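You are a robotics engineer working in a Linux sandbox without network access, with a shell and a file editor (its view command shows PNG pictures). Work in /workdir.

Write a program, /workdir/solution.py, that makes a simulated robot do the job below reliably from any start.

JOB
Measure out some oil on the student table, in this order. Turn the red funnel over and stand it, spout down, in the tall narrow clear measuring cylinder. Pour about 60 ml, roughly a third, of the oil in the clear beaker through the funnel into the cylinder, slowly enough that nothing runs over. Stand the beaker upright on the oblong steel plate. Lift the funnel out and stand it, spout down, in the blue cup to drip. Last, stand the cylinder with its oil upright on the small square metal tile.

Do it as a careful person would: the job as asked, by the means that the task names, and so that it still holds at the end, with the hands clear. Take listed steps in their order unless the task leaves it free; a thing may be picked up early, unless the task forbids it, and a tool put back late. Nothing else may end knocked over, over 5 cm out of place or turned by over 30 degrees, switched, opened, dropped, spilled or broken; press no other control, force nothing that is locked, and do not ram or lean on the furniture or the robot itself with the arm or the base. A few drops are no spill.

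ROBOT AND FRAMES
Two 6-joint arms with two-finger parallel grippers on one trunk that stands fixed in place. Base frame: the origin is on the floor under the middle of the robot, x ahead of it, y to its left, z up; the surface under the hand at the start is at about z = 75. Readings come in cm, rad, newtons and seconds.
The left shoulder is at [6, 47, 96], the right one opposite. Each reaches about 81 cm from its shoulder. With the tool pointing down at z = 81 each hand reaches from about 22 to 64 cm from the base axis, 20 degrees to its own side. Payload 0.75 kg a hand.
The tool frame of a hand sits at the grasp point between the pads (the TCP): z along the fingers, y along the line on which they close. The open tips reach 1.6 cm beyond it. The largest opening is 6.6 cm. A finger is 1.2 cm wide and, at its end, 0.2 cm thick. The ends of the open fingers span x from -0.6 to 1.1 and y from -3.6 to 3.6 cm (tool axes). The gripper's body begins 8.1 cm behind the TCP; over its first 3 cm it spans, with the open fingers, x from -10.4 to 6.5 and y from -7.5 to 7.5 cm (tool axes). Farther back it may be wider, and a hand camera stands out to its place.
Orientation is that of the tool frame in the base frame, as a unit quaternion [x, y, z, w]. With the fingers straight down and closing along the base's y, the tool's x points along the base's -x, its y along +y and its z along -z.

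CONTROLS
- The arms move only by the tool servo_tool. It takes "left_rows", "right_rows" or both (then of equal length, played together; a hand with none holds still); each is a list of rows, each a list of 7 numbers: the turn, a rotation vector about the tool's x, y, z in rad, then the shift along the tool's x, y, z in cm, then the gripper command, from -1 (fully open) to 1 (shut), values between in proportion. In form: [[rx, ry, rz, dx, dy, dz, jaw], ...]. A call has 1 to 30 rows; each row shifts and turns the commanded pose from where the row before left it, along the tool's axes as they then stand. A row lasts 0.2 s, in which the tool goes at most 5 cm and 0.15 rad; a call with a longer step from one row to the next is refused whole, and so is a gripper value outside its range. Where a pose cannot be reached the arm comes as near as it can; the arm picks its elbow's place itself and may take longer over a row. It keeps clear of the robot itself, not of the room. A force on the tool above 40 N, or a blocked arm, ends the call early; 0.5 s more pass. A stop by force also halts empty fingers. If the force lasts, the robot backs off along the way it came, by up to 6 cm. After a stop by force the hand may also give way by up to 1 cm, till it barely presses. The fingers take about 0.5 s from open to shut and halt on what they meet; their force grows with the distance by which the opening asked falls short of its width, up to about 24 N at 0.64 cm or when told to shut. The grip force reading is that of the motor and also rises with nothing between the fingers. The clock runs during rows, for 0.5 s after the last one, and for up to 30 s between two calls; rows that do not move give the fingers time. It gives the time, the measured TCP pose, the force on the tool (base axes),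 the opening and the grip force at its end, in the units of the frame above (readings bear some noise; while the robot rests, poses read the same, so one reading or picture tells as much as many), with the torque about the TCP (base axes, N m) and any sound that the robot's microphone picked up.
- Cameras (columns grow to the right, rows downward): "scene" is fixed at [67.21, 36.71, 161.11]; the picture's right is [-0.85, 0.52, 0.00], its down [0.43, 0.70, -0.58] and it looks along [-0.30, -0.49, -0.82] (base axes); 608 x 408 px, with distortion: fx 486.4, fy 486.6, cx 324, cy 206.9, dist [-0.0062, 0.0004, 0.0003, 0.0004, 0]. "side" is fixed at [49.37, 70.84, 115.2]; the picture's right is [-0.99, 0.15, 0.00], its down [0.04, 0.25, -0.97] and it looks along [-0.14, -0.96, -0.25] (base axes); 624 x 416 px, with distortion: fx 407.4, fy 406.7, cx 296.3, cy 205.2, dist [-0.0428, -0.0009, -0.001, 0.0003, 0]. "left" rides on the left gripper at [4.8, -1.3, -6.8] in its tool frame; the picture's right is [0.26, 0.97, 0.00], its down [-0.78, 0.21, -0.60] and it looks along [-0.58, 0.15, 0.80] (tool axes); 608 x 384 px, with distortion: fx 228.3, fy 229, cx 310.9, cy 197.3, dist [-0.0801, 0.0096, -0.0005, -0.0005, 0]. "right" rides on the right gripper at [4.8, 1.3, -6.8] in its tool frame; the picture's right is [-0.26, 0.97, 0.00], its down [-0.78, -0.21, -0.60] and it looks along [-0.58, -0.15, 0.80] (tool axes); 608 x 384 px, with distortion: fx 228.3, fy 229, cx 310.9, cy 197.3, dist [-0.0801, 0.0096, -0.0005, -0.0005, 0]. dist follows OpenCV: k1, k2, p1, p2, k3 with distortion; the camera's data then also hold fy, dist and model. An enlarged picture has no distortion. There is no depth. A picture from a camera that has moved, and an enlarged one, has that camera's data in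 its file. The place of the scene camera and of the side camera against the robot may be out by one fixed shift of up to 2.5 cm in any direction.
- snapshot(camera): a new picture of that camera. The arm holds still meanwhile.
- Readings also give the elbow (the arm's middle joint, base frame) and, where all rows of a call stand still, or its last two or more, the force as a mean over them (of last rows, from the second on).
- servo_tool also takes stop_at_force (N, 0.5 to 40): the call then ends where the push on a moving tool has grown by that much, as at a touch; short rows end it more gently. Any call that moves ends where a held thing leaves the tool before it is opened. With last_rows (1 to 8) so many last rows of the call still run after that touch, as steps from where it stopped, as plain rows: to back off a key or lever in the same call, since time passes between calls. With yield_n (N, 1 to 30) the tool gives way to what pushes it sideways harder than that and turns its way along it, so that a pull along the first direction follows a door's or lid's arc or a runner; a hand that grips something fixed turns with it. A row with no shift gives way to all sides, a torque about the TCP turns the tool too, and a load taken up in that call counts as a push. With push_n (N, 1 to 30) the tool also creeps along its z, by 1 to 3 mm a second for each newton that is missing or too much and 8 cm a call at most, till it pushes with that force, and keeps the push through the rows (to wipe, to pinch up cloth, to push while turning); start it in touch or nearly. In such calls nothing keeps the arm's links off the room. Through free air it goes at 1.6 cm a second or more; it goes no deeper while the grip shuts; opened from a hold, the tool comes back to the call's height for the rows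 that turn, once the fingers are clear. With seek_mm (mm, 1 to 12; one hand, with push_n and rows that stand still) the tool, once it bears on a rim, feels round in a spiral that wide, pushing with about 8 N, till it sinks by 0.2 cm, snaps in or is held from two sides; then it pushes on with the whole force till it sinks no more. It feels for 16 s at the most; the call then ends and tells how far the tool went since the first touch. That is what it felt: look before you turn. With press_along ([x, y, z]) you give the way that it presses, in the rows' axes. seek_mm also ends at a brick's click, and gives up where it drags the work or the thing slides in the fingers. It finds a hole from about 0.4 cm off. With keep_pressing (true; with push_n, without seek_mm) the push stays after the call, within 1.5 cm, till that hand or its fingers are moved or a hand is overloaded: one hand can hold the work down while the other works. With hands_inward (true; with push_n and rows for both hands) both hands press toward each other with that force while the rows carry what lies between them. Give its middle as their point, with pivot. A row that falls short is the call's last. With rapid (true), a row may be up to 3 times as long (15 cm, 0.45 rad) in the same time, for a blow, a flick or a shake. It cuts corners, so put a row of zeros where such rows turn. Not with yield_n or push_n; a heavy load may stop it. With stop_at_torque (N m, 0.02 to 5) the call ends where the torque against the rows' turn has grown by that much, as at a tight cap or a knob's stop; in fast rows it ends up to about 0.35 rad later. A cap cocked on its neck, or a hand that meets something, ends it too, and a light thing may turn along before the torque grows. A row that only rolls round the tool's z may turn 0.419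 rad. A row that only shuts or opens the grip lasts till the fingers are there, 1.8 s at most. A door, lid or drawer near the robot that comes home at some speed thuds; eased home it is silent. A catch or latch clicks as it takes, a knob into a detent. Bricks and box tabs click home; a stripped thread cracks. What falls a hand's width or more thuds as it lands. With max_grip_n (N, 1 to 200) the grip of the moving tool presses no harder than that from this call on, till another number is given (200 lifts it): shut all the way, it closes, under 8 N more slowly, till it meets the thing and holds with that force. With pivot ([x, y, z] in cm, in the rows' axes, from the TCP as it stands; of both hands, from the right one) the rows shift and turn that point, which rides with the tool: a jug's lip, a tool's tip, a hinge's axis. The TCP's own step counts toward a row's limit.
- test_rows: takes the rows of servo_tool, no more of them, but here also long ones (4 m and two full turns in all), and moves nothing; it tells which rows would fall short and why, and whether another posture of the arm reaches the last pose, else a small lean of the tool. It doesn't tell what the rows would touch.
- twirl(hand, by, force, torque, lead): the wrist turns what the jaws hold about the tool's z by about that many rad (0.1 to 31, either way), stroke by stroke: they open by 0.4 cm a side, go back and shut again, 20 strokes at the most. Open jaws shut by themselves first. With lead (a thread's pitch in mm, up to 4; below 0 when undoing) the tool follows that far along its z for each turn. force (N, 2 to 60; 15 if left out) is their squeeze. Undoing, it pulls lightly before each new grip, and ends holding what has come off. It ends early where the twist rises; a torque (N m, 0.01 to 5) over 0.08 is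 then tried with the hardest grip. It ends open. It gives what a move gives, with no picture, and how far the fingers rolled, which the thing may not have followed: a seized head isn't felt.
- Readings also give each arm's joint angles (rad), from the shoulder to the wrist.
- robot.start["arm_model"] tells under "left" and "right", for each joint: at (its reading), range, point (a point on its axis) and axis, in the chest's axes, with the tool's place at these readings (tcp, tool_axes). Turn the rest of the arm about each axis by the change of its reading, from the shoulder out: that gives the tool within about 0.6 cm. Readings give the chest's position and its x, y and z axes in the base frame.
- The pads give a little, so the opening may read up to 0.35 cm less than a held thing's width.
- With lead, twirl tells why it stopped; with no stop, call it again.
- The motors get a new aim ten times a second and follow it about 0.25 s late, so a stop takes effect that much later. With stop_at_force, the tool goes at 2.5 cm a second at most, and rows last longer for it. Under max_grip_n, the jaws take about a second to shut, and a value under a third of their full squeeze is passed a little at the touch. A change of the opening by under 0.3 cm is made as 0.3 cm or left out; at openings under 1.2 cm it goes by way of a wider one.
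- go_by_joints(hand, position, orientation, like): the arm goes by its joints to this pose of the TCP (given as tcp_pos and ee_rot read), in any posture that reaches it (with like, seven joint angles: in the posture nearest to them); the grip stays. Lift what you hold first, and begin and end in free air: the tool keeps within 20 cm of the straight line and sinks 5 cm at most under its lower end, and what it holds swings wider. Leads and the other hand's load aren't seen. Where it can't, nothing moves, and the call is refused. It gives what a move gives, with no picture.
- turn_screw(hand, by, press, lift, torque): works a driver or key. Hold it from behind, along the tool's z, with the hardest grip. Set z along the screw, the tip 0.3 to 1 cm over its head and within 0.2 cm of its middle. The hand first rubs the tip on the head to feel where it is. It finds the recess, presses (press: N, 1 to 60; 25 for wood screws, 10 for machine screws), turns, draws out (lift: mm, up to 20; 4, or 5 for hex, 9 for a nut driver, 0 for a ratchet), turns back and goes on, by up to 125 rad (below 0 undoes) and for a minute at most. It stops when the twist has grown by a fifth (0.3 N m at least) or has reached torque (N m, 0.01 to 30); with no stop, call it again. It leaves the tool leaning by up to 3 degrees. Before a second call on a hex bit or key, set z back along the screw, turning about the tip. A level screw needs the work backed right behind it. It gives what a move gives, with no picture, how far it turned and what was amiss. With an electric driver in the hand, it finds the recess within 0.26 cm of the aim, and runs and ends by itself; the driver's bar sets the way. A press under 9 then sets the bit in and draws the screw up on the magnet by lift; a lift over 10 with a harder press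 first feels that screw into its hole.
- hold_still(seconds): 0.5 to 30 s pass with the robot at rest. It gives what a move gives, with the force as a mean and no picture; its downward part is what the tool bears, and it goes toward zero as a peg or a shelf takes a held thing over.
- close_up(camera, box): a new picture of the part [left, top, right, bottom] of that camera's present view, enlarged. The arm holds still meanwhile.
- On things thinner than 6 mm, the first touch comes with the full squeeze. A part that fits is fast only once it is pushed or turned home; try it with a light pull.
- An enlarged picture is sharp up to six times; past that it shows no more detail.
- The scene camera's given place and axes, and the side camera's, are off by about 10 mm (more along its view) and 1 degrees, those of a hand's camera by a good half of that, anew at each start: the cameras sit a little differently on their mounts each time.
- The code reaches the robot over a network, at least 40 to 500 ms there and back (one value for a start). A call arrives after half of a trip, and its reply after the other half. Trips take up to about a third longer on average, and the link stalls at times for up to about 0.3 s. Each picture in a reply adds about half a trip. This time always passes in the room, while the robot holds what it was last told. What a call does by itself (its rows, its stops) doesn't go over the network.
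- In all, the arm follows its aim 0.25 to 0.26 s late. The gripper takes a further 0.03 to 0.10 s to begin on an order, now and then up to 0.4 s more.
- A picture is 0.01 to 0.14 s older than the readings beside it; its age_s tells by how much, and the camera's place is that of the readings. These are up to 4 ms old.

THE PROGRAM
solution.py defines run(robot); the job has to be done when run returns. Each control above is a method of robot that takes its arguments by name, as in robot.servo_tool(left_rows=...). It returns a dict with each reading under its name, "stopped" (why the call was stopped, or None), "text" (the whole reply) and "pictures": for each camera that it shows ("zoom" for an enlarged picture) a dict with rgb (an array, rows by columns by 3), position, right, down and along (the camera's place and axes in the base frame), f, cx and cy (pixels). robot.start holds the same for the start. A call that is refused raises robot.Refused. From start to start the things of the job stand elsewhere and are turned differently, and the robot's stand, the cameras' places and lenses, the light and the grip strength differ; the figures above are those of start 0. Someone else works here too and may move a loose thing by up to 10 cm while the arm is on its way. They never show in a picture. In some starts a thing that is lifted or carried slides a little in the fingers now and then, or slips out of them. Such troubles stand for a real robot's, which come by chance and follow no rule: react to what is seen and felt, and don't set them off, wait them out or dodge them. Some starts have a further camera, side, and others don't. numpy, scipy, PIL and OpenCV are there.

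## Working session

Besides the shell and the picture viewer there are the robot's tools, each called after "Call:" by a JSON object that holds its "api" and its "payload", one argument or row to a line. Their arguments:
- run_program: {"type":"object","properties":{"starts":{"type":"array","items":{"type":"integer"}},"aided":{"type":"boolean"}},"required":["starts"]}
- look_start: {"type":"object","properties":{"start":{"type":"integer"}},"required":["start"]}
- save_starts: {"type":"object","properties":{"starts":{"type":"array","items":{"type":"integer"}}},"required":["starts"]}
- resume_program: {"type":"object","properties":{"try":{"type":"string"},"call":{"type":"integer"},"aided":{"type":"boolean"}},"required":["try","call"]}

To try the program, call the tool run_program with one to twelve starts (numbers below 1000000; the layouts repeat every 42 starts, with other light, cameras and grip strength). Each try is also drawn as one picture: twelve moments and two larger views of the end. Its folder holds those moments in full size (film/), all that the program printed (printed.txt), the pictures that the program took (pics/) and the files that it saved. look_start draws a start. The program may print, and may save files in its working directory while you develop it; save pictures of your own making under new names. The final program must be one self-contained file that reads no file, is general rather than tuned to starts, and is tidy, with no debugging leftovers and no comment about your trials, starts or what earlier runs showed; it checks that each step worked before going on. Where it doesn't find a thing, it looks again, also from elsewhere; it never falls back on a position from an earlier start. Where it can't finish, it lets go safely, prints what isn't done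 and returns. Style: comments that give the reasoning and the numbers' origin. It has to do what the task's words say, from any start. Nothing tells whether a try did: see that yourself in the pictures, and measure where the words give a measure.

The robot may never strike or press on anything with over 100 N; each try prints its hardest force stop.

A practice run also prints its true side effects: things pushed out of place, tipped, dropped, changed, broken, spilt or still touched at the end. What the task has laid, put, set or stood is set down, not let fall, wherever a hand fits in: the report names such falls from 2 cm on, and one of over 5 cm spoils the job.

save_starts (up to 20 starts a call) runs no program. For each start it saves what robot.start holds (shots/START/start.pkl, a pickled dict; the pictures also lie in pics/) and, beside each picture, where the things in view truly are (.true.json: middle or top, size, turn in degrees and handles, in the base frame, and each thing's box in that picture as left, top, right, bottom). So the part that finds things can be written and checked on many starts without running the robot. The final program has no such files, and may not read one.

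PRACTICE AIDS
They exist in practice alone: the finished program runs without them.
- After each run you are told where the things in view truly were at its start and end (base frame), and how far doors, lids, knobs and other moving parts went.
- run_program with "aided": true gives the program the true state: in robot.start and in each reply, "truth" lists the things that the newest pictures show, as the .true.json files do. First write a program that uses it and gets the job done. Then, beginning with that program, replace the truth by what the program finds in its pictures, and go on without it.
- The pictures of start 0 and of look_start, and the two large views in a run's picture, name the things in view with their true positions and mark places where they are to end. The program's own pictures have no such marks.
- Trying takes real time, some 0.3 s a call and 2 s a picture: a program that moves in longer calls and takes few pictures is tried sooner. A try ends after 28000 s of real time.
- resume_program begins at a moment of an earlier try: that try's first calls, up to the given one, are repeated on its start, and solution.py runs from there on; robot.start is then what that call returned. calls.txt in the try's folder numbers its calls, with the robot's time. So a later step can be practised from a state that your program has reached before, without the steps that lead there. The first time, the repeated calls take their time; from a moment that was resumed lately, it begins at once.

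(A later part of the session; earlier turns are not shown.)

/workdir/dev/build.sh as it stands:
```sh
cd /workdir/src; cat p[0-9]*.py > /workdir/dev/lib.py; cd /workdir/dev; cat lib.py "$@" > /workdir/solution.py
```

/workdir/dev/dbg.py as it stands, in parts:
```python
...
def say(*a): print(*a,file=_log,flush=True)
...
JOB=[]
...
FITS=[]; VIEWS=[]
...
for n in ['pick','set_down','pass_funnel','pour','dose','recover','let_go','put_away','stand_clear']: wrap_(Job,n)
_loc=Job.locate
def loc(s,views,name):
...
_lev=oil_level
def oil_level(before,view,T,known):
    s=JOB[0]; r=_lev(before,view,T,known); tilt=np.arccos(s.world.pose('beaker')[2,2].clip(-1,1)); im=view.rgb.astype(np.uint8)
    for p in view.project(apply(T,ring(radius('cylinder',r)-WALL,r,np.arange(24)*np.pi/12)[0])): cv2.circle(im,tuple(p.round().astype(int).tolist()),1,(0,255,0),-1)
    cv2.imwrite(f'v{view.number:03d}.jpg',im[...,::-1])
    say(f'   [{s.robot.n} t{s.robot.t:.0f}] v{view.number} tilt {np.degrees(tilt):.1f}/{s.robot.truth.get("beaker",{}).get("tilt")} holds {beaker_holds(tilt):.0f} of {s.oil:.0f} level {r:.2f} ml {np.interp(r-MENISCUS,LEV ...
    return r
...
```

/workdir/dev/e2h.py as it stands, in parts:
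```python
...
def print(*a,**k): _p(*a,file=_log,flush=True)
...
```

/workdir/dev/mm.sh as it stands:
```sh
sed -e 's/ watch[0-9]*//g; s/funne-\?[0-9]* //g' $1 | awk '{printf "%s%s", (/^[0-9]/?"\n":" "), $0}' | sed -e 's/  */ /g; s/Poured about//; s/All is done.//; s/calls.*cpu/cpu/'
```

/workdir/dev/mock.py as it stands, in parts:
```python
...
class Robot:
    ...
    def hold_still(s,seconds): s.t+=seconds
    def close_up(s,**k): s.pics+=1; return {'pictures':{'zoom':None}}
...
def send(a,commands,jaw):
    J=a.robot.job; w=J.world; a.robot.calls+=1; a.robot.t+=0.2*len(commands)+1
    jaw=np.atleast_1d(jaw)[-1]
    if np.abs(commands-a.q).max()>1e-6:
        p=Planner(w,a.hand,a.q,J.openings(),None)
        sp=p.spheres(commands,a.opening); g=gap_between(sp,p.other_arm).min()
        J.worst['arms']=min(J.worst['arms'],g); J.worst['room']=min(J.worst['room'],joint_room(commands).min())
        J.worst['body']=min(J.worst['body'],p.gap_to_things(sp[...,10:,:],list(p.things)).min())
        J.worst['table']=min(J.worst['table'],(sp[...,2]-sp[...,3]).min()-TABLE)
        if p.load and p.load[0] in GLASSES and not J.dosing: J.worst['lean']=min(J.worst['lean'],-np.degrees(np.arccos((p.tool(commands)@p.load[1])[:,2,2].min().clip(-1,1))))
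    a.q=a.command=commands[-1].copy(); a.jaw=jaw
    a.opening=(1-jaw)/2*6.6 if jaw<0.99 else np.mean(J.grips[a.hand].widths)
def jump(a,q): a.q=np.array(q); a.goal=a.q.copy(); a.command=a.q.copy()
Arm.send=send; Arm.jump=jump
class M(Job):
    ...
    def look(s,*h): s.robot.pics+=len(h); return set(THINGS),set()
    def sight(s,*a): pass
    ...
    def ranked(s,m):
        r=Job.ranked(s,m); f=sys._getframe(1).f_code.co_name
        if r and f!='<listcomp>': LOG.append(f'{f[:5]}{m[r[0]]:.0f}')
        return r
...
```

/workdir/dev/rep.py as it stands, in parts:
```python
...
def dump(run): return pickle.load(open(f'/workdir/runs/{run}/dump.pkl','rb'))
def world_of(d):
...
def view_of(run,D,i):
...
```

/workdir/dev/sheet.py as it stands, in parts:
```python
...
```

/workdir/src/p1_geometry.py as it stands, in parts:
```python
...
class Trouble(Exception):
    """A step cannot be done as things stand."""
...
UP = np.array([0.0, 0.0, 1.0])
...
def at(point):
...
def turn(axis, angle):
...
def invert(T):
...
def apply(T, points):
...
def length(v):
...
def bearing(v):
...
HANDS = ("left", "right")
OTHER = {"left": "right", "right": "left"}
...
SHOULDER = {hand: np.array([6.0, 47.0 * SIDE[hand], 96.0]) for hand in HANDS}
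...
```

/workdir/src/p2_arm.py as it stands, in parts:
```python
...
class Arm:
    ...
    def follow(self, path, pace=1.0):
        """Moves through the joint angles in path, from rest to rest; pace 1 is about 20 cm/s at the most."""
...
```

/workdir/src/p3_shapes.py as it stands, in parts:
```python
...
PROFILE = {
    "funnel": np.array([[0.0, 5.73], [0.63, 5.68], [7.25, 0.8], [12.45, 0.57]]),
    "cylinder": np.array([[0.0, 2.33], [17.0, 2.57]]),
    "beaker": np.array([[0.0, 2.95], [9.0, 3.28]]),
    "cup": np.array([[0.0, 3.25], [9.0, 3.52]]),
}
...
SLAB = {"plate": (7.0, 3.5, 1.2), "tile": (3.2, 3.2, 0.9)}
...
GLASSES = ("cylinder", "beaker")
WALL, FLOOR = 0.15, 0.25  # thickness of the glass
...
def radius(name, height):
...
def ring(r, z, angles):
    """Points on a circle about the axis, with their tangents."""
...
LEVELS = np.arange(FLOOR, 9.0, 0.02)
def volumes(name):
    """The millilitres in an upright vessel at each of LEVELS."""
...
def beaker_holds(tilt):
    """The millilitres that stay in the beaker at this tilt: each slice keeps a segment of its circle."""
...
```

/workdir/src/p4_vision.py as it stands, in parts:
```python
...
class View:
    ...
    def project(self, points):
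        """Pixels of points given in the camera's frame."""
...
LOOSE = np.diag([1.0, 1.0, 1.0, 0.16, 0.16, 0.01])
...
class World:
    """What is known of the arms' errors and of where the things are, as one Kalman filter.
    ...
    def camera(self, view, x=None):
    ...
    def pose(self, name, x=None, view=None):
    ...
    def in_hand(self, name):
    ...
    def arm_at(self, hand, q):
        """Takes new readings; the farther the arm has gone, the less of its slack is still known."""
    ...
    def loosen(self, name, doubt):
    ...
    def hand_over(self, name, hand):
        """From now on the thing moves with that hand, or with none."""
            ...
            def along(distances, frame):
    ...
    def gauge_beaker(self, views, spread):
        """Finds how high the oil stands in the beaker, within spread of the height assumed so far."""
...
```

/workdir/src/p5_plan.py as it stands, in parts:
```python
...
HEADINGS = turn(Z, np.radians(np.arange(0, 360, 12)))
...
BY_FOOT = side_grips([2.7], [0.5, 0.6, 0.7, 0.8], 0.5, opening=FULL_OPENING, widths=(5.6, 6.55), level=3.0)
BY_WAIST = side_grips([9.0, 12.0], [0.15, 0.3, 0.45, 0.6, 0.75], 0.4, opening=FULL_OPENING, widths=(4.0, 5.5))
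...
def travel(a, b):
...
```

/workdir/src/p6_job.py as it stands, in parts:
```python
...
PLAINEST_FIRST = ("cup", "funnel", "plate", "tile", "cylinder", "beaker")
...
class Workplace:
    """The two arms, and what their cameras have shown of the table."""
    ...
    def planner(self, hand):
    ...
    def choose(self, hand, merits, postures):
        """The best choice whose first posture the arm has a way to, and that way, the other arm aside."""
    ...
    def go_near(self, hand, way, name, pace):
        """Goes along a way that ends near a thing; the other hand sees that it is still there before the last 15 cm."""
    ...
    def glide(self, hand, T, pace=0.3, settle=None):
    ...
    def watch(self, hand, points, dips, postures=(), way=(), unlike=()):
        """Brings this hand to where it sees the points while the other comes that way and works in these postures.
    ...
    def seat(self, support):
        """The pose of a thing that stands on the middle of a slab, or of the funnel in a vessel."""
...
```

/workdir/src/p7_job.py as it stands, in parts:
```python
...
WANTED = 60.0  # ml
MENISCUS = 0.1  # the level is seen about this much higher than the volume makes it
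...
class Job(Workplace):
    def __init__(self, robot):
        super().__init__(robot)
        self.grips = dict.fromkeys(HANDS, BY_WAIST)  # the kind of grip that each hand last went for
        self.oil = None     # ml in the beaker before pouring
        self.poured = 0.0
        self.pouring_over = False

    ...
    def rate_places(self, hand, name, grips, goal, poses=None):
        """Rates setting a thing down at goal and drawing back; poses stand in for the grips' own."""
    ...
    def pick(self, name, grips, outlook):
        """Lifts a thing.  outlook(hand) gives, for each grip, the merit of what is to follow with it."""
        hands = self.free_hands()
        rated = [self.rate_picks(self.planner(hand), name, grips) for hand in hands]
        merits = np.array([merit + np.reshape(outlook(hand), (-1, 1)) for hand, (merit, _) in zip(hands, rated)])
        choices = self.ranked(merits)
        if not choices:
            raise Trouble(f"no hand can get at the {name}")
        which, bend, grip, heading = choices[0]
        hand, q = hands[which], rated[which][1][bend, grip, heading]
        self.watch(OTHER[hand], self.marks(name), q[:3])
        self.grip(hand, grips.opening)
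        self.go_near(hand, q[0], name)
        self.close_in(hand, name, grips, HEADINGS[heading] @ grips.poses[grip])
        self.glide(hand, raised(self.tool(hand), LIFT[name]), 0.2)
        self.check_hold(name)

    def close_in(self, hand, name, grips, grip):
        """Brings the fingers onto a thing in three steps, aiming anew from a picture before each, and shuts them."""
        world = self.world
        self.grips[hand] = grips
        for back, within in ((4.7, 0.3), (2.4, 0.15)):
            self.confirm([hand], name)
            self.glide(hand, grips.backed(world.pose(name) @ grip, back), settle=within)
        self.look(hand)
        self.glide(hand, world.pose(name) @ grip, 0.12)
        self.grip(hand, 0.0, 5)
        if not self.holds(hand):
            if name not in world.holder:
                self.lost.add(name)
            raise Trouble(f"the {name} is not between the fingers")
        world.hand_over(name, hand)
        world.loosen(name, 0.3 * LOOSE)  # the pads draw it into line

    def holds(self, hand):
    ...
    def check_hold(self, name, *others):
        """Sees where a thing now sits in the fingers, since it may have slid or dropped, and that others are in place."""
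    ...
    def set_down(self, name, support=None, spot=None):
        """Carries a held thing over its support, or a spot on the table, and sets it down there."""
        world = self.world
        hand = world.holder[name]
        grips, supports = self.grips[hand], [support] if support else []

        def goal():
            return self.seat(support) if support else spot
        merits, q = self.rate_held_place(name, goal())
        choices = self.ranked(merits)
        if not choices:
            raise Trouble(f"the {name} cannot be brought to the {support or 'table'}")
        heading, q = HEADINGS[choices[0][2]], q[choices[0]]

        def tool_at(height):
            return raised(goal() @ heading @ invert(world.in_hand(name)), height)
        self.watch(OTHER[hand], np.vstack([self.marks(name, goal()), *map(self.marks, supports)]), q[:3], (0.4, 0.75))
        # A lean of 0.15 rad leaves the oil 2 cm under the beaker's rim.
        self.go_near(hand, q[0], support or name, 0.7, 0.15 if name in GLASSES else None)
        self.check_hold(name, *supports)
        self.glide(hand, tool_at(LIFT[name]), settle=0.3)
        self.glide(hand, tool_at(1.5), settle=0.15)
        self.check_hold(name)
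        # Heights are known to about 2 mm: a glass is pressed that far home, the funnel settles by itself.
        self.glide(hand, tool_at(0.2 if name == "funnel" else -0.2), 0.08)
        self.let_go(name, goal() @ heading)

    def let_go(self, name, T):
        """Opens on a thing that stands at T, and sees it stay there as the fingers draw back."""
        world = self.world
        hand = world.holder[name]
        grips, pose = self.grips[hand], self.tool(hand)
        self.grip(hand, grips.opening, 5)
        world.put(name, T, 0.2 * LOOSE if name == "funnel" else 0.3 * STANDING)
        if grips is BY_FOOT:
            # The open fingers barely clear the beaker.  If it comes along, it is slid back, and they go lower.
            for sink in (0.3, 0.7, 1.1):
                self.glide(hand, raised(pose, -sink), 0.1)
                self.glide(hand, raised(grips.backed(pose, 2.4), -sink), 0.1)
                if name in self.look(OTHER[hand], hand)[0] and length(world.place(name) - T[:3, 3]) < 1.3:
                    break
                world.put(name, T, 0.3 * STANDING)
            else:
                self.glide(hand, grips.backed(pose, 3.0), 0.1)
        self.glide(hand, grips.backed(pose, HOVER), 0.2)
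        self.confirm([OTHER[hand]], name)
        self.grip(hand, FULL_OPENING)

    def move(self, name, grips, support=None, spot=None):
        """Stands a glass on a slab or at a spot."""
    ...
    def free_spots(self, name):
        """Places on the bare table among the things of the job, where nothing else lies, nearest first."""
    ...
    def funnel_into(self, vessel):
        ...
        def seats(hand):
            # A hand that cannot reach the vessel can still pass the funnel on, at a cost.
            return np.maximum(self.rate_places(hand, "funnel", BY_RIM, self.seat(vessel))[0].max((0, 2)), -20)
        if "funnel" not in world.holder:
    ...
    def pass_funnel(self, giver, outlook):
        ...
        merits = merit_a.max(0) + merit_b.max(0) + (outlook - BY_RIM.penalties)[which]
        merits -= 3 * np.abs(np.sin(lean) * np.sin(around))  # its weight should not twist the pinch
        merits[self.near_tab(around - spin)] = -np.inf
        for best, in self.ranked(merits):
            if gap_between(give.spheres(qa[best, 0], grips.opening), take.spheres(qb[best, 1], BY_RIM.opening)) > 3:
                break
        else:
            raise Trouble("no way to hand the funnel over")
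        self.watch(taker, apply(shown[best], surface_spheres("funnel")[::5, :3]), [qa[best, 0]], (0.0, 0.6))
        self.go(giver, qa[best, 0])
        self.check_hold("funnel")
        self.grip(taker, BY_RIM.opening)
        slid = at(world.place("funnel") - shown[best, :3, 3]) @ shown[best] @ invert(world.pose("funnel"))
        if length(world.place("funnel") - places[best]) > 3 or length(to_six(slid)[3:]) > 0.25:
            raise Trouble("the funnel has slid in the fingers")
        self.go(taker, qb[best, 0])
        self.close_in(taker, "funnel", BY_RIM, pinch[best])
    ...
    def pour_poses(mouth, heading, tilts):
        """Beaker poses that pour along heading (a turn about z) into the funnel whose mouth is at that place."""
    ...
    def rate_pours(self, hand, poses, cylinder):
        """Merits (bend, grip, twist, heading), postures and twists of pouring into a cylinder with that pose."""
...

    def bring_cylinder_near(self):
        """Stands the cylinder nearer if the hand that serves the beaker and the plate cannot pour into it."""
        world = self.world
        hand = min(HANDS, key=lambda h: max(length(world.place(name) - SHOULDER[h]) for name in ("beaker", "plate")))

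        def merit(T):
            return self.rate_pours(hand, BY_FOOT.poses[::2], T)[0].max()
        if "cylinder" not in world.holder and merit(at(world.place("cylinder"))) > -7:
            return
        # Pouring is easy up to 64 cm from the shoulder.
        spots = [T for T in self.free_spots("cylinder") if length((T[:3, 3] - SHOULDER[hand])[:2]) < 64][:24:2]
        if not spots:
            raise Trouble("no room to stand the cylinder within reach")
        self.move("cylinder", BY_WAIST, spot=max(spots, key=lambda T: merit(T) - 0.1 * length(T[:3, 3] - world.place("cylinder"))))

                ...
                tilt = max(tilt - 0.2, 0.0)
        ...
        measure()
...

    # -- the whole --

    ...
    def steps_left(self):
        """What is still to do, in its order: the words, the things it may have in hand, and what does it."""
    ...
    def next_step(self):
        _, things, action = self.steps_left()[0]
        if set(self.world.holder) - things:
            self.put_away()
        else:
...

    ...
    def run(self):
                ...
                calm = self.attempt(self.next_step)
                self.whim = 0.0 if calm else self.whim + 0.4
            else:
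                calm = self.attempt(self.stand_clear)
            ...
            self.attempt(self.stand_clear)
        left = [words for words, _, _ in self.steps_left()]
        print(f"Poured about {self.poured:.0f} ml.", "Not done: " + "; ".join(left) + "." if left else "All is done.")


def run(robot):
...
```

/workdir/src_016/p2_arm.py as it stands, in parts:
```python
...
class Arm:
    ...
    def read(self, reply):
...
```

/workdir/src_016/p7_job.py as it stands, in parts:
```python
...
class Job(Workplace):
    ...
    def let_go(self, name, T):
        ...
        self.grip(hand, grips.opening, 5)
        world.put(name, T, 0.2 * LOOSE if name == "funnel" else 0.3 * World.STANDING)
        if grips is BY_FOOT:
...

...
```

```bash
cd /workdir/src; cat > /workdir/dev/ed.py <<'E'
def sub(f,a,b,n=1):
    f='/workdir/src/'+f if not f.startswith('/') else f
    s=open(f).read(); assert s.count(a)>=1,(f,a); assert n==0 or s.count(a)==n,(f,a,s.count(a)); open(f,'w').write(s.replace(a,b))
E
PYTHONPATH=/workdir/dev python - <<'E'
from ed import sub
f='p7_job.py'
sub(f,'''        self.oil = None     # ml in the beaker before pouring
''','''        self.tries = collections.Counter()           # how often each step has been begun
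''')
sub(f,'''        which, bend, grip, heading = choices[0]
        hand, q = hands[which], rated[which][1][bend, grip, heading]
        self.watch(OTHER[hand], self.marks(name), q[:3])
        self.grip(hand, grips.opening)
        self.go_near(hand, q[0], name)
''','''        which = choices[0][0]
        hand, q = hands[which], rated[which][1]
        (bend, grip, heading), way = self.choose(hand, merits[which], q)
        self.watch(OTHER[hand], self.marks(name), (0.5, 0.9), q[bend, grip, heading, :3], way)
        self.grip(hand, grips.opening)
        self.go_near(hand, way, name, 1.0)
''')
sub(f,'''        self.look(hand)
        self.glide(hand, world.pose(name) @ grip, 0.12)
''','''        self.look(hand)
        self.glide(hand, world.pose(name) @ grip, 0.12)
''')
sub(f,'''        world.loosen(name, 0.3 * LOOSE)  # the pads draw it into line
''','''        world.loosen(name, 0.2 * LOOSE)  # the pads draw it into line
''')
sub(f,'''        choices = self.ranked(merits)
        if not choices:
            raise Trouble(f"the {name} cannot be brought to the {support or 'table'}")
        heading, q = HEADINGS[choices[0][2]], q[choices[0]]
''','''        choice, way = self.choose(hand, merits, q)
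        heading = HEADINGS[choice[2]]
''')
sub(f,'''        self.watch(OTHER[hand], np.vstack([self.marks(name, goal()), *map(self.marks, supports)]), q[:3], (0.4, 0.75))
        # A lean of 0.15 rad leaves the oil 2 cm under the beaker's rim.
        self.go_near(hand, q[0], support or name, 0.7, 0.15 if name in GLASSES else None)
''','''        marks = np.vstack([self.marks(name, goal()), *map(self.marks, supports)])
        self.watch(OTHER[hand], marks, (0.4, 0.75), q[choice][:3], way)
        self.go_near(hand, way, support or name, 0.7)
''')
sub(f,'[qa[best, 0]], (0.0, 0.6))','(0.0, 0.6), [qa[best, 0]])')
s=open(f).read(); i=s.index('    def bring_cylinder_near'); j=s.index('    # -- the whole --')
s=s[:i]+'''    def pouring_hand(self):
        return min(HANDS, key=lambda h: max(length(self.world.place(name) - SHOULDER[h]) for name in ("beaker", "plate")))

    def ease_of_pour(self, place):
        """The merit of pouring into the cylinder if it stands at that place."""
        return self.rate_pours(self.pouring_hand(), BY_FOOT.poses[::2], at(place))[0].max()

    def bring_cylinder_near(self):
        """Stands the cylinder nearer if the hand that serves the beaker and the plate cannot pour into it with ease."""
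        place = self.world.place("cylinder")
        held, ease = "cylinder" in self.world.holder, self.ease_of_pour(place)
        if ease > -4.5 and not held:
            return
        # Pouring is easy up to 64 cm from the shoulder.
        shoulder = SHOULDER[self.pouring_hand()]
        spots = [T for T in self.free_spots("cylinder") if length((T[:3, 3] - shoulder)[:2]) < 64][:24:2]
        merits = [self.ease_of_pour(T[:3, 3]) - 0.1 * length(T[:3, 3] - place) for T in spots]
        if spots and (held or max(merits) > ease + 0.5):
            self.move("cylinder", BY_WAIST, spot=spots[np.argmax(merits)])

    def pour(self):
        world = self.world
        cylinder = at(world.place("cylinder"))
        if "beaker" not in world.holder:
            if np.isinf(self.ease_of_pour(world.place("cylinder"))):
                return self.funnel_into("cup")  # out of the way, so that the cylinder can be brought back within reach
            self.pick("beaker", BY_FOOT, lambda hand: self.rate_pours(hand, BY_FOOT.poses, cylinder)[0].max((0, 2, 3))
                      + self.rate_places(hand, "beaker", BY_FOOT, self.seat("plate"))[0].max((0, 2)))
        hand = world.holder["beaker"]
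        grip = invert(world.in_hand("beaker"))
        facing = turn(Z, -bearing(grip[:3, 2]))
        merits, q, twists = self.rate_pours(hand, (facing @ grip)[None], cylinder)
        choice, way = self.choose(hand, merits - 0.5 * np.nan_to_num(travel(q[..., 0, :], self.planner(hand).start)), q)
        spin, heading = twists[choice[2]] @ facing, HEADINGS[choice[3]]
        foot = self.marks("cylinder")[:4]
        gauge = np.vstack([foot, foot + 7 * UP])
        beaker = self.marks("beaker", self.pour_poses(world.place("funnel"), heading, 0.0))
        # What matters most to see is the oil's level, so its marks count twice.
        marks = np.vstack([gauge, gauge, self.marks("funnel")[:4], beaker[::2]])
        self.watch(OTHER[hand], marks, (0.25, 0.55), q[choice], way)
        self.go_near(hand, way, "funnel", 0.6)
        self.check_hold("beaker", "funnel", "cylinder")
        self.dose(hand, heading, spin)

    def dose(self, hand, heading, spin):
        """Tips the beaker step by step, while the other hand reads the oil's level in enlarged pictures."""
        world, other, tilt = self.world, OTHER[hand], 0.0

        def tool_at(tilts):
            return self.pour_poses(world.place("funnel"), heading, tilts) @ spin @ invert(world.in_hand("beaker"))

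        def tip(goal, pace):
            nonlocal tilt
            path = self.planner(hand).along(tool_at(np.linspace(tilt, goal, 2 + int(abs(goal - tilt) / 0.02))[1:]))
            tilt = goal
            self.follow(hand, path, pace)
        view, foot = self.view(other), self.marks("cylinder")[:4]
        corners = view.project(apply(invert(world.camera(view)), np.vstack([foot - 2 * UP, foot + 11 * UP])))
        box = np.append(np.maximum(corners.min(0) - 8, 0), np.minimum(corners.max(0) + 8, view.rgb.shape[1::-1]))

        def zoom():
            return self.view(other, self.robot.close_up(camera=other, box=box.astype(int).tolist())["pictures"]["zoom"])
        self.glide(hand, tool_at(0.0), settle=0.3)
        tip(0.4, 0.3)  # even a beaker 0.85 full holds its oil up to here
        before, known, earlier = zoom(), max(world.fill["cylinder"], FLOOR), self.poured
        self.sight(before, "cylinder")
        oil = np.interp(world.fill["beaker"], LEVELS, volumes("beaker")) + earlier

        def measure():
            self.robot.hold_still(seconds=4.0)  # the funnel drains
            world.fill["cylinder"] = oil_level(world, before, zoom(), known)
            self.poured = np.interp(world.fill["cylinder"] - MENISCUS, LEVELS, volumes("cylinder"))
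        try:
            # Should the level fail to show, what the tilted beaker can hold ends the pour, 20 ml late.
            least, calibrated = oil - WANTED - 20, False
            while self.poured < WANTED - 3 and beaker_holds(tilt) > max(least, 15) + 1:
                # No step can overshoot: it frees 30 ml at the most, and less than is still missing.
                left = max(beaker_holds(tilt) - min(30.0, 0.9 * (WANTED - self.poured)), least)
                tilts = np.linspace(1.45, 0.1, 136)
                tip(np.interp(left, beaker_holds(tilts), tilts), 0.1)
                for _ in range(5):
                    last = self.poured
                    measure()
                    if self.poured < last + 3 or self.poured > WANTED - 3:
                        break
                if self.poured > earlier + 8 and not calibrated:  # the first oil shows how far the tilt is off
                    least, calibrated = beaker_holds(tilt) + self.poured - WANTED - 20, True
        finally:
            if self.holds(hand):
                self.glide(hand, tool_at(max(tilt - 0.2, 0.0)), 0.3)
                tilt = max(tilt - 0.2, 0.0)
                tip(0.0, 0.3)
                measure()
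            world.fill["beaker"] = np.interp(oil - self.poured, volumes("beaker"), LEVELS)
        self.pouring_over = True
        world.gauge_beaker([self.view(hand)], 0.6)

'''+s[j:]
open(f,'w').write(s)
sub(f,'''        _, things, action = self.steps_left()[0]
        if set(self.world.holder) - things:
''','''        words, things, action = self.steps_left()[0]
        self.whim = 0.4 * self.tries[words]
        self.tries[words] += 1
        # Every fourth try at a step begins from empty hands, since the grip may be what is amiss.
        if set(self.world.holder) - (things if self.tries[words] % 4 else set()) and self.world.holder:
''')
sub(f,''' and self.world.holder:
''',''':
''')
sub(f,'''                self.whim = 0.0 if calm else self.whim + 0.4
''','')
sub(f,'''        self.look(hand)
        self.glide(hand, world.pose(name) @ grip, 0.12)
''','''        if name == "beaker":  # from this near its oil's height shows well
            world.gauge_beaker([self.view(hand)], 0.6)
        self.look(hand)
        self.glide(hand, world.pose(name) @ grip, 0.12)
''')
sub(f,'''        left = [words for words, _, _ in self.steps_left()]
''','''        left = [words for words, _, _ in self.steps_left()]
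        if self.pouring_over and abs(self.poured - WANTED) > 10:
            left.append(f"measure out {WANTED:.0f} ml")
''')
d='/workdir/dev/'
sub(d+'dbg.py','''def oil_level(before,view,T,known):
    s=JOB[0]; r=_lev(before,view,T,known);''','''def oil_level(world,before,view,known):
    s=JOB[0]; r=_lev(world,before,view,known); T=invert(world.camera(view))@world.pose('cylinder');''')
sub(d+'dbg.py','''    for p in view.project(apply(T,ring(radius('cylinder',r)-WALL,r,np.arange(24)*np.pi/12)[0])):''','''    for p in np.vstack([view.project(apply(T,ring(radius('cylinder',z)-WALL,z,np.arange(24)*np.pi/12)[0])) for z in (FLOOR,r)]):''')
sub(d+'dbg.py','of {s.oil:.0f}','fill {world.fill["beaker"]:.2f}')
sub(d+'dbg.py','''_loc=Job.locate''','''_gauge=World.gauge_beaker
def gauge(s,*a):
    k=len(FITS); _gauge(s,*a); del FITS[k:]; say('   gauge %.2f'%s.fill['beaker'])
World.gauge_beaker=gauge
_loc=Job.locate''')
sub(d+'mock.py','World.STANDING','STANDING')
sub(d+'mock.py','''    a.q=a.command=commands[-1].copy(); a.jaw=jaw
    a.opening=(1-jaw)/2*6.6 if jaw<0.99 else np.mean(J.grips[a.hand].widths)
def jump(a,q): a.q=np.array(q); a.goal=a.q.copy(); a.command=a.q.copy()''','''        J.worst['elbow']=min(J.worst['elbow'],commands[:,2].min())
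    a.command=commands[-1].copy(); a.jaw=jaw; a.readings[a.hand+'_joint angles']=np.insert(a.command,2,0)
    a.readings[a.hand+'_gripper_width']=(1-jaw)/2*6.6 if jaw<0.99 else np.mean(J.grips[a.hand].widths)
def jump(a,q): a.readings[a.hand+'_joint angles']=np.insert(q,2,0); a.goal=a.q; a.command=a.q
World.gauge_beaker=lambda *a:None''')
sub(d+'mock.py','lean=0)','lean=0,elbow=9)')
sub(d+'mock.py',"f=sys._getframe(1).f_code.co_name","f=sys._getframe(1).f_code.co_name; f=sys._getframe(2).f_code.co_name if f=='choose' else f if f!='pick' else '<listcomp>'")
E
cd ../dev; bash build.sh; (python mock.py $(seq 0 2 41) > o1.txt 2>&1 &) ; python mock.py $(seq 1 2 41) > o2.txt 2>&1; sleep 20; cat o1.txt o2.txt > o3.txt; bash mm.sh o3.txt | sed -e 's/arms.*lean/lean/' | cut -c1-260
```

```text
0  59 ml.  |cyl pick-1 R set_d-1 |fun pick-1 R pass_-2 set_d-1 |bea pick-11 L pour-3 dose:l set_d-4 |fun pick-3 R set_d-2 |cyl pick-0 L set_d-0 lean -7.84 elbow 0.94 cpu 6 MB 106
2  59 ml.  |fun pick-1 R pass_-2 set_d-1 |bea pick-12 L pour-5 dose:l set_d-4 |fun pick-3 L set_d-2 |cyl pick-1 L set_d-1 lean -6.80 elbow 0.90 cpu 4 MB 109
4  59 ml.  |fun pick-1 R pass_-2 set_d-1 |bea pick-12 L pour-5 dose:l set_d-4 |fun pick-3 R set_d-2 |cyl pick-1 R set_d-1 lean -7.64 elbow 0.95 cpu 5 MB 112
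6  59 ml.  |fun pick-1 R pass_-1 set_d-1 |bea pick-11 L pour-4 dose:l set_d-4 |fun pick-3 L set_d-3 |cyl pick-1 R set_d-1 lean -2.41 elbow 0.90 cpu 4 MB 115
8  59 ml.  |fun pick-1 R pass_-2 set_d-1 |bea pick-12 L pour-4 dose:l set_d-4 |fun pick-3 L set_d-2 |cyl pick-1 R set_d-0 lean -7.95 elbow 0.95 cpu 4 MB 118
10  59 ml.  |fun pick-1 R pass_-2 set_d-1 |bea pick-11 L pour-4 dose:l set_d-4 |fun pick-3 R set_d-3 |cyl pick-1 L set_d-1 lean -6.49 elbow 1.04 cpu 4 MB 118
12  59 ml.  |fun pick-1 R pass_-1 set_d-1 |bea pick-12 L pour-4 dose:l set_d-5 |fun pick-15 R set_d-2 |cyl pick-1 L set_d-0 lean -7.97 elbow 0.45 cpu 4 MB 118
14  59 ml.  |cyl pick-2 L set_d-1 |fun pick-1 R pass_-2 set_d-1 |bea pick-11 L pour-3 dose:l set_d-4 |fun pick-3 R set_d-2 |cyl pick-1 L set_d-0 lean -3.32 elbow 0.87 cpu 5 MB 118
16  59 ml.  |cyl pick-1 R set_d-1 |fun pick-1 R pass_-2 set_d-1 |bea pick-13 L pour-5 dose:l set_d-5 |fun pick-4 R set_d-2 |cyl pick-0 R set_d-0 lean -4.79 elbow 0.83 cpu 5 MB 121
18  59 ml.  |fun pick-1 R pass_-2 set_d-1 |bea pick-12 L pour-5 dose:l set_d-4 |fun pick-3 R set_d-2 |cyl pick-1 L set_d-1 lean -5.75 elbow 0.90 cpu 4 MB 124
20  59 ml.  |fun pick-1 R pass_-2 set_d-1 |bea pick-12 L pour-5 dose:l set_d-4 |fun pick-4 L set_d-2 |cyl pick-1 L set_d-1 lean -7.32 elbow 0.87 cpu 3 MB 127
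22  59 ml.  |fun pick-1 R pass_-2 set_d-1 |bea pick-11 L pour-3 dose:l set_d-4 |fun pick-3 L set_d-3 |cyl pick-1 L set_d-1 lean -5.12 elbow 1.08 cpu 4 MB 130
24  59 ml.  |fun pick-1 R pass_-2 set_d-1 |bea pick-11 L pour-4 dose:l set_d-4 |fun pick-3 R set_d-2 |cyl pick-1 L set_d-1 lean -5.15 elbow 1.07 cpu 5 MB 130
26  59 ml.  |fun pick-1 R pass_-2 set_d-1 |bea pick-11 L pour-4 dose:l set_d-4 |fun pick-3 L set_d-2 |cyl pick-1 L set_d-1 lean -5.97 elbow 0.93 cpu 5 MB 130
28  59 ml.  |fun pick-1 R pass_-2 set_d-1 |bea pick-11 L pour-4 dose:l set_d-4 |fun pick-4 L set_d-3 |cyl pick-1 L set_d-0 lean -7.73 elbow 0.77 cpu 5 MB 130
30  59 ml.  |fun pick-1 R pass_-2 set_d-1 |bea pick-11 L pour-3 dose:l set_d-4 |fun pick-3 L set_d-3 |cyl pick-1 L set_d-0 lean -2.87 elbow 0.87 cpu 4 MB 130
32  59 ml.  |fun pick-1 R pass_-2 set_d-1 |bea pick-12 L pour-5 dose:l set_d-4 |fun pick-3 R set_d-2 |cyl pick-1 L set_d-1 lean -3.42 elbow 0.85 cpu 4 MB 130
34  59 ml.  |fun pick-1 R pass_-2 set_d-1 |bea pick-12 L pour-5 dose:l set_d-4 |fun pick-3 R set_d-2 |cyl pick-1 R set_d-0 lean -2.32 elbow 0.90 cpu 5 MB 130
36  59 ml.  |fun pick-1 R pass_-2 set_d-1 |bea pick-12 L pour-5 dose:l set_d-4 |fun pick-3 R set_d-2 |cyl pick-2 L set_d-1 lean -5.59 elbow 0.87 cpu 5 MB 133
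38  59 ml.  |fun pick-1 R pass_-2 set_d-1 |bea pick-11 L pour-4 dose:l set_d-4 |fun pick-3 L set_d-2 |cyl pick-0 L set_d-0 lean -4.88 elbow 0.99 cpu 4 MB 133
40  59 ml.  |fun pick-1 R pass_-2 set_d-1 |bea pick-11 L pour-4 dose:l set_d-4 |fun pick-4 R set_d-2 |cyl pick-1 L set_d-0 lean -4.35 elbow 0.90 cpu 5 MB 133
1  59 ml.  |fun pick-1 R pass_-2 set_d-1 |bea pick-11 L pour-4 dose:l set_d-4 |fun pick-3 R set_d-3 |cyl pick-1 L set_d-1 lean -7.35 elbow 0.86 cpu 4 MB 106
3  59 ml.  |cyl pick-1 R set_d-1 |fun pick-1 R pass_-2 set_d-1 |bea pick-11 L pour-4 dose:l set_d-4 |fun pick-4 R set_d-3 |cyl pick-1 L set_d-0 lean -6.42 elbow 0.76 cpu 5 MB 109
5  59 ml.  |fun pick-1 R pass_-2 set_d-1 |bea pick-11 L pour-4 dose:l set_d-4 |fun pick-3 R set_d-2 |cyl pick-1 R set_d-1 lean -8.28 elbow 1.01 cpu 6 MB 112
7  59 ml.  |fun pick-1 R pass_-1 set_d-1 |bea pick-12 L pour-5 dose:l set_d-4 |fun pick-3 R set_d-2 |cyl pick-2 L set_d-1 lean -2.60 elbow 0.93 cpu 4 MB 115
9  59 ml.  |cyl pick-2 R set_d-1 |fun pick-1 R pass_-2 set_d-1 |bea pick-12 L pour-3 dose:l set_d-4 |fun pick-3 R set_d-2 |cyl pick-1 L set_d-1 lean -2.20 elbow 0.96 cpu 6 MB 118
11  59 ml.  |fun pick-1 R pass_-4 set_d-1 |bea pick-15 L pour-6 dose:l set_d-4 |fun pick-3 R set_d-2 |cyl pick-1 R set_d-0 lean -5.46 elbow 0.79 cpu 4 MB 118
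13  59 ml.  |fun pick-1 R pass_-1 set_d-1 |bea pick-11 L pour-3 dose:l set_d-4 |fun pick-3 L set_d-3 |cyl pick-1 L set_d-1 lean -4.09 elbow 1.05 cpu 5 MB 118
15  59 ml.  |fun pick-1 R pass_-2 set_d-1 |bea pick-12 L pour-4 dose:l set_d-6 |fun pick-3 R set_d-2 |cyl pick-1 R set_d-0 lean -8.77 elbow 0.95 cpu 5 MB 118
17  59 ml.  |fun pick-1 R pass_-1 set_d-1 |bea pick-11 L pour-4 dose:l set_d-5 |fun pick-3 R set_d-2 |cyl pick-1 L set_d-1 lean -5.21 elbow 0.93 cpu 4 MB 118
19  59 ml.  |fun pick-1 R pass_-2 set_d-1 |bea pick-12 L pour-5 dose:l set_d-4 |fun pick-3 R set_d-2 |cyl pick-1 L set_d-1 lean -5.41 elbow 1.05 cpu 4 MB 121
21  59 ml.  |fun pick-1 R pass_-2 set_d-1 |bea pick-12 L pour-4 dose:l set_d-5 |fun pick-3 L set_d-3 |cyl pick-1 L set_d-0 lean -6.13 elbow 1.02 cpu 5 MB 124
23  59 ml.  |fun pick-1 R pass_-2 set_d-1 |bea pick-12 L pour-5 dose:l set_d-4 |fun pick-21 L pass_-3 set_d-3 |cyl pick-1 L set_d-0 lean -6.86 elbow 1.00 cpu 5 MB 127
25  59 ml.  |cyl pick-1 R set_d-1 |fun pick-1 R pass_-2 set_d-1 |bea pick-11 L pour-4 dose:l set_d-4 |fun pick-3 L set_d-2 |cyl pick-1 L set_d-0 lean -4.74 elbow 0.90 cpu 5 MB 127
27  59 ml.  |fun pick-1 R pass_-1 set_d-1 |bea pick-12 L pour-5 dose:l set_d-5 |fun pick-5 L set_d-2 |cyl pick-1 R set_d-0 lean -7.85 elbow 0.87 cpu 4 MB 127
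29  59 ml.  |fun pick-1 R pass_-2 set_d-1 |bea pick-14 L pour-3 dose:l set_d-7 |fun pick-3 L set_d-3 |cyl pick-1 L set_d-0 lean -5.42 elbow 0.88 cpu 8 MB 127
31  59 ml.  |fun pick-1 R pass_-2 set_d-1 |bea pick-12 L pour-4 dose:l set_d-5 |fun pick-3 R set_d-2 |cyl pick-1 L set_d-0 lean -6.87 elbow 0.96 cpu 5 MB 127
33  59 ml.  |fun pick-1 R pass_-2 set_d-1 |bea pick-11 L pour-4 dose:l set_d-4 |fun pick-3 R set_d-3 |cyl pick-1 L set_d-0 lean -4.31 elbow 0.88 cpu 3 MB 127
35  59 ml.  |fun pick-1 R pass_-2 set_d-1 |bea pick-11 L pour-3 dose:l set_d-4 |fun pick-5 R set_d-3 |cyl pick-1 L set_d-0 lean -2.91 elbow 0.82 cpu 6 MB 128
37  59 ml.  |fun pick-1 R pass_-2 set_d-1 |bea pick-11 L pour-4 dose:l set_d-4 |fun pick-3 R set_d-2 |cyl pick-1 L set_d-0 lean -1.97 elbow 0.85 cpu 4 MB 130
39  59 ml.  |fun pick-1 R pass_-2 set_d-1 |bea pick-11 L pour-3 dose:l set_d-4 |fun pick-7 R set_d-2 |cyl pick-1 L set_d-1 lean -4.90 elbow 0.76 cpu 4 MB 130
41  59 ml.  |fun pick-1 R pass_-2 set_d-1 |bea pick-12 L pour-5 dose:l set_d-4 |fun pick-3 L set_d-2 |cyl pick-1 R set_d-0 lean -9.91 elbow 0.92 cpu 4 MB 130
```

```bash
cd /workdir/dev; python - <<'E'
from ed import sub
sub('p7_job.py','.max((0, 2)), -20)','.max((0, 2)), -8)')
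E
bash build.sh; python mock.py 12 23 39 > o1.txt;  bash mm.sh o1.txt | sed -e 's/arms.*lean/lean/' | cut -c1-260; echo; cat t5.py
cat > rp.py <<'E'
# replay of the filter over dumped views, from the beaker pick on
from rep import *
import sys
def centre_of(w,n):
    T=w.pose(n); h=SLAB[n][2]/2 if n in SLAB else PROFILE[n][-1,0]/2
    return (T@[0,0,h,1.])[:3],np.degrees(np.arccos(min(1,abs(T[2,2]))))
for run in sys.argv[1:]:
    run='016_start'+run; D=dump(run)
    held=[k for k,d in enumerate(D) if 'beaker' in d[2]['holder']]
    if not held: continue
    i0=[k for k in held if k-1 not in held][-1]
    W=Workplace.__new__(Workplace); W.world=w=world_of(D[i0-4][2]); o=run
    for j in range(i0-4,held[-1]+1):
        v=view_of(run,D,j); old=world_of(D[min(j+1,len(D)-1)][2])
        if v.focal[0]>400: continue
        for h in HANDS: w.arm_at(h,v.q[h])
        if j==i0-1: w.gauge_beaker([v],0.6); o+=' fill %.2f'%w.fill['beaker']
        if j==i0: w.hand_over('beaker',D[j][2]['holder']['beaker']); w.loosen('beaker',0.2*LOOSE)
        if D[j][2]['fill']['cylinder']!=w.fill['cylinder']:
            w.fill['cylinder']=D[j][2]['fill']['cylinder']; w.fill['beaker']-=2.4; pend=1
        if j>i0 and v.hand==w.holder['beaker'] and w.fill['cylinder']>0 and pend: w.gauge_beaker([v],0.8); pend=0; o+=' fill %.2f'%w.fill['beaker']
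        for name in sorted(PLAINEST_FIRST,key=w.holder.__contains__):
            f=W.sight(v,name)
            if name=='beaker': fb=f
        if j>=i0:
            t=D[j][3]['beaker']; c,tl=centre_of(w,'beaker'); c2,tl2=centre_of(old,'beaker')
            off=centre_of(w,'plate')[0]-D[j][3]['plate']['centre']
            o+=f'\n   {j}{v.hand[0]} {fb.matched}/{fb.seen} new {c-t["centre"]-off*[1,1,0]} {tl:.0f} old {c2-t["centre"]-off*[1,1,0]} {tl2:.0f} true {t["tilt"]}'
    print(o)
E
python rp.py 264 268 281
```

```text
12  59 ml.  |fun pick-1 R pass_-1 set_d-1 |bea pick-12 L pour-4 dose:l set_d-5 |fun pick-9 L pass_-4 set_d-3 |cyl pick-1 L set_d-0 lean -7.97 elbow 0.78 cpu 4 MB 107
23  59 ml.  |fun pick-1 R pass_-2 set_d-1 |bea pick-12 L pour-5 dose:l set_d-4 |fun pick-9 L pass_-3 set_d-3 |cyl pick-1 L set_d-0 lean -6.86 elbow 1.00 cpu 5 MB 110
39  59 ml.  |fun pick-1 R pass_-2 set_d-1 |bea pick-11 L pour-3 dose:l set_d-4 |fun pick-7 R set_d-2 |cyl pick-1 L set_d-1 lean -4.90 elbow 0.76 cpu 5 MB 113

# offline survey
from t1 import *
import time,resource
class FR:
    pass
def job_of(s):
    V,m,T=load(s)
    J=Workplace.__new__(Workplace); J.world=World(m); J.lost=set(THINGS); J.rechecked=set()
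    class A:
        def __init__(s,h): s.h=h
        def jump(s,q): pass
        def follow(s,q): pass
    J.arms={h:A(h) for h in HANDS}
    it=iter(V); J.robot=FR(); J.robot.start={'pictures':{h:None for h in HANDS}}
    def view(h,p=None):
        v=next(it); assert v.hand==h; return v
    J.view=view
    def sync():
        for h in HANDS: J.world.arm_at(h,V[-1].q[h])
    J.sync=sync; sync()
    return J,V,T
if __name__=='__main__':
  for s in map(int,sys.argv[1:]):
    J,V,T=job_of(s); t0=time.time(); J.survey(); w=J.world
    print(s,'lost',J.lost,' '.join(f'{n[:3]} {(w.place(n)-T[n][:3,3])[:2]}' for n in THINGS if n in w.anchor),'fill',w.fill['beaker'],'tab',np.degrees(w.tab_places())[[0,-1]],round(np.degrees(bearing(T['funnel'][:3,0]))%360),f't{time.time()-t0:.0f}',resource.getrusage(0).ru_maxrss//1024,flush=True)
016_start264 fill 5.86
   31l 40/56 new [-0.21  0.26  0.01] 0 old [-0.58  0.45  0.13] 2 true 1
   32r 45/56 new [-0.19  0.25 -0.05] 1 old [ 9.77  1.64 10.01] 7 true 1
   33r 19/21 new [-0.22  0.4   0.12] 6 old [ -0.97 -11.94  10.64] 1 true 8
   34l 37/58 new [-0.47  0.34 -0.12] 5 old [-0.44  0.29 -0.17] 3 true 4
   35r 36/61 new [-0.06 -0.34  0.  ] 4 old [0.56 1.33 0.03] 6 true 4
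   36r 40/61 new [-0.05 -0.3   0.05] 4 old [-0.91  1.28  2.29] 23 true 4
   47r 46/54 new [-0.03 -0.37  0.12] 4 old [  1.99  -8.18 -12.64] 6 true 4 fill 3.05
   48l 36/58 new [-0.25 -0.21 -0.15] 1 old [-0.37  0.05 -0.05] 5 true 3
   49r 39/49 new [-0.25 -0.18 -0.04] 2 old [ 0.51  1.65 -2.63] 1 true 3
   50l 39/52 new [-0.28 -0.14 -0.08] 2 old [-0.29 -0.14 -0.09] 0 true 2
   51r 34/49 new [-0.19 -0.22 -0.06] 2 old [-0.55 -0.14 -2.01] 0 true 2
016_start268 fill 5.75
   43l 40/52 new [-0.26  0.45  0.05] 2 old [-0.29  0.24 -0.09] 1 true 1
   44r 40/57 new [-0.23  0.37 -0.02] 2 old [1.53 0.79 7.09] 4 true 1
   45r 30/38 new [-0.2   0.23  0.01] 3 old [-6.95 -5.41 12.54] 1 true 3
   46l 36/52 new [-0.24  0.54 -0.21] 5 old [-0.29  0.51 -0.29] 3 true 2
   47r 42/59 new [-0.37 -0.4   0.2 ] 4 old [ 0.47  1.23 -0.09] 7 true 2
   48r 51/63 new [-0.42 -0.61  0.27] 3 old [0.05 1.2  2.28] 23 true 2
   58r 42/51 new [-0.15 -0.32  0.23] 4 old [  6.01   3.27 -13.75] 6 true 8 fill 3.84
   59l 29/48 new [-0.15 -0.08  0.17] 3 old [-0.23  0.27 -0.02] 6 true 8
   60r 43/52 new [-0.24 -0.05  0.19] 3 old [-0.46  1.22 -2.65] 1 true 8
   61l 35/48 new [-0.31  0.13 -0.03] 3 old [-0.21  0.22 -0.09] 1 true 2
   62r 43/51 new [-0.23  0.18 -0.05] 3 old [-0.2   0.32 -1.91] 0 true 2
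016_start281 fill 5.80
   31l 26/52 new [ 0.41  0.35 -4.31] 0 old [0.2  0.72 0.09] 1 true 1
   32r 28/49 new [ 0.75  0.87 -3.55] 2 old [3.91 7.17 9.36] 1 true 1
   33r 12/14 new [ 0.6   1.1  -3.49] 3 old [ 7.91 -7.61 10.65] 1 true 1
   34l 21/45 new [ 0.29  1.36 -3.33] 3 old [-0.    0.48 -0.21] 2 true 1
   35r 33/58 new [ 0.06 -0.15  0.35] 10 old [-0.16 -0.48  0.21] 6 true 1
   36r 45/63 new [-0.13 -0.63  0.28] 7 old [0.7  1.99 1.48] 23 true 1
   48r 35/54 new [ 0.02 -0.42  0.2 ] 2 old [ -5.52  -9.6  -11.66] 1 true 4 fill 3.91
   49l 31/47 new [ 0.21  0.25 -0.02] 0 old [ 0.22  0.39 -0.02] 2 true 4
   50r 41/54 new [ 0.18  0.26 -0.13] 0 old [-0.25 -0.26 -2.22] 0 true 4
   51l 38/46 new [ 0.03  0.34 -0.02] 2 old [ 0.    0.44 -0.03] 1 true 3
   52r 45/53 new [-0.    0.28 -0.16] 1 old [ 0.08  0.23 -1.54] 0 true 3
```

```bash
cd /workdir/dev; cat > rp.py <<'E'
# replay of the filter over dumped views, from the beaker pick on
from rep import *
import sys,lib
def centre_of(w,n):
    T=w.pose(n); h=SLAB[n][2]/2 if n in SLAB else PROFILE[n][-1,0]/2
    return (T@[0,0,h,1.])[:3],np.degrees(np.arccos(min(1,abs(T[2,2]))))
CASES={}
def load(run):
    run='016_start'+run; D=dump(run)
    held=[k for k,d in enumerate(D) if 'beaker' in d[2]['holder']]
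    i0=[k for k in held if k-1 not in held][-1]
    return D,i0,{j:view_of(run,D,j) for j in range(i0-1,held[-1]+1) if D[j][1]['focal'][0]<400}
def replay(run,verbose=True):
    if run not in CASES: CASES[run]=load(run)
    D,i0,V=CASES[run]
    w=world_of(D[i0-1][2]); w.gauge_beaker([V[i0-1]],0.6); fill=w.fill['beaker']
    W=Workplace.__new__(Workplace); W.world=w=world_of(D[i0][2]); w.fill['beaker']=fill; o=f'{run} fill {fill:.2f}'; pend=0; E=[]
    for j,v in V.items():
        if j<i0: continue
        for h in HANDS: w.arm_at(h,v.q[h])
        if D[j][2]['fill']['cylinder']!=w.fill['cylinder']:
            w.fill['cylinder']=D[j][2]['fill']['cylinder']+.25; D[j][2]['fill']['cylinder']=w.fill['cylinder']
            for k in V:
                if k>j: D[k][2]['fill']['cylinder']=w.fill['cylinder']
            w.fill['beaker']=np.interp(np.interp(fill,LEVELS,volumes('beaker'))-{'264':84,'256':68,'275':66,'281':61,'272':84,'261':77,'268':45}[run],volumes('beaker'),LEVELS); pend=1
        if v.hand==w.holder['beaker'] and pend: o+=' fill %.2f'%w.fill['beaker']; w.gauge_beaker([v],0.6); pend=0; o+='>%.2f'%w.fill['beaker']
        for name in sorted(PLAINEST_FIRST,key=w.holder.__contains__):
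            f=W.sight(v,name)
            if name=='beaker': fb=f
        t=D[j][3]['beaker']; c,tl=centre_of(w,'beaker')
        off=centre_of(w,'plate')[0]-D[j][3]['plate']['centre']; e=c-t["centre"]-off*[1,1,0]
        o+=f' | {v.hand[0]} {fb.quality:.2f} {length(e[:2]):.1f} {e[2]:.1f} {tl:.0f}/{t["tilt"]}'; E.append([fb.quality,length(e[:2]),abs(e[2]),abs(tl-t['tilt'])])
    if verbose: print(o)
    return E
RUNS='264 268 281 256 275 272 261'.split()
if __name__=='__main__':
    E=np.vstack([replay(r) for r in RUNS]); print(E.mean(0),E.max(0))
E
python rp.py
```

```text
264 fill 5.91 | l 0.65 0.6 0.1 1/1 | r 0.73 0.4 -0.2 1/1 | r 0.75 0.5 0.0 7/8 | l 0.55 0.6 -0.1 4/4 | r 0.57 0.3 -0.0 4/4 | r 0.62 0.2 0.0 4/4 | r 0.81 0.3 0.2 5/4 fill 2.86>2.94 | l 0.67 0.3 -0.1 3/3 | r 0.74 0.2 -0.1 3/3 | l 0.67 0.1 -0.1 2/2 | r 0.66 0.2 -0.1 2/2
268 fill 5.57 | l 0.70 0.7 0.1 3/1 | r 0.69 0.5 0.1 2/1 | r 0.71 0.3 0.1 4/3 | l 0.70 0.7 -0.2 7/2 | r 0.52 0.7 -0.1 7/2 | r 0.78 1.0 0.2 1/2 | r 0.72 0.3 -0.0 6/8 fill 3.95>3.85 | l 0.68 0.1 -0.2 8/8 | r 0.76 0.2 -0.1 7/8 | l 0.67 0.5 -0.0 0/2 | r 0.78 0.4 -0.1 0/2
281 fill 5.77 | l 0.67 0.9 0.1 1/1 | r 0.77 0.2 0.2 3/1 | r 0.53 0.1 0.2 3/1 | l 0.63 0.4 0.2 1/1 | r 0.60 0.4 0.2 3/1 | r 0.66 0.3 0.2 3/1 | r 0.61 0.2 0.0 8/4 fill 3.57>3.82 | l 0.65 0.6 0.1 5/4 | r 0.63 0.5 -0.0 4/4 | l 0.78 0.4 -0.1 2/3 | r 0.79 0.3 -0.2 1/3
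256 fill 5.97 | l 0.60 0.4 0.1 0/1 | r 0.78 0.3 -0.0 1/1 | r 0.75 0.1 0.2 1/1 | l 0.55 0.2 -0.1 1/1 | r 0.56 0.5 0.0 1/1 | r 0.61 0.5 0.0 0/1 | r 0.46 0.5 0.1 1/1 fill 3.53>3.63 | l 0.64 0.1 -0.2 1/1 | r 0.61 0.1 -0.1 0/1 | l 0.59 0.1 -0.2 3/3 | r 0.60 0.1 -0.1 3/3
275 fill 5.79 | l 0.70 0.6 0.1 1/0 | r 0.83 0.4 0.0 1/0 | r 0.47 0.4 0.3 4/4 | l 0.65 0.6 0.0 0/0 | r 0.71 0.4 0.2 0/0 | r 0.59 0.3 0.2 0/0 | r 0.47 0.3 0.2 3/3 fill 3.40>3.54 | l 0.72 0.4 -0.0 1/0 | r 0.84 0.2 -0.1 1/0 | l 0.74 0.4 -0.2 2/3 | r 0.75 0.2 -0.3 2/3
272 fill 5.67 | l 0.64 1.1 0.1 1/1 | r 0.89 0.0 0.0 0/1 | r 0.00 0.2 0.2 3/3 | l 0.64 0.6 -0.1 0/2 | r 0.61 0.2 0.1 5/2 | r 0.61 0.2 0.1 5/2 | r 0.84 0.3 0.2 1/3 fill 2.61>2.86 | l 0.67 0.8 0.1 1/3 | r 0.70 0.6 0.0 2/3 | l 0.63 0.5 -0.2 2/3 | r 0.76 0.5 -0.2 2/3
261 fill 5.74 | l 0.70 0.2 0.2 1/1 | r 0.72 0.2 -0.0 0/1 | l 0.69 0.2 -0.1 0/1 | r 0.78 0.2 -0.1 1/1 | l 0.74 0.1 -0.3 1/1 | r 0.75 0.2 -0.2 1/1 | l 0.70 0.1 -0.4 1/1 | r 0.74 0.1 -0.2 1/1 | l 0.67 0.1 -0.5 0/1 | r 0.58 0.1 -0.5 0/1 | l 0.70 0.1 -0.8 1/1 | r 0.74 0.1 -0.0 1/1 | l 0.83 0.2 -1.0 1/1 | r 0.73 0.0 -0.0 1/1 | r 0.77 0.3 0.4 12/11 | l 0.67 0.1 -0.0 2/2 | r 0.55 0.1 -0.1 3/2 | r 0.47 0.1 -0.1 3/2 | r 0.64 0.1 0.1 4/3 fill 2.94>2.94 | l 0.75 0.0 -0.1 2/2 | r 0.78 0.0 -0.1 1/2 | l 0.69 0.2 -0.1 6/6 | r 0.83 0.2 0.0 1/6
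[0.67 0.32 0.15 0.93] [0.89 1.08 0.95 5.42]
```

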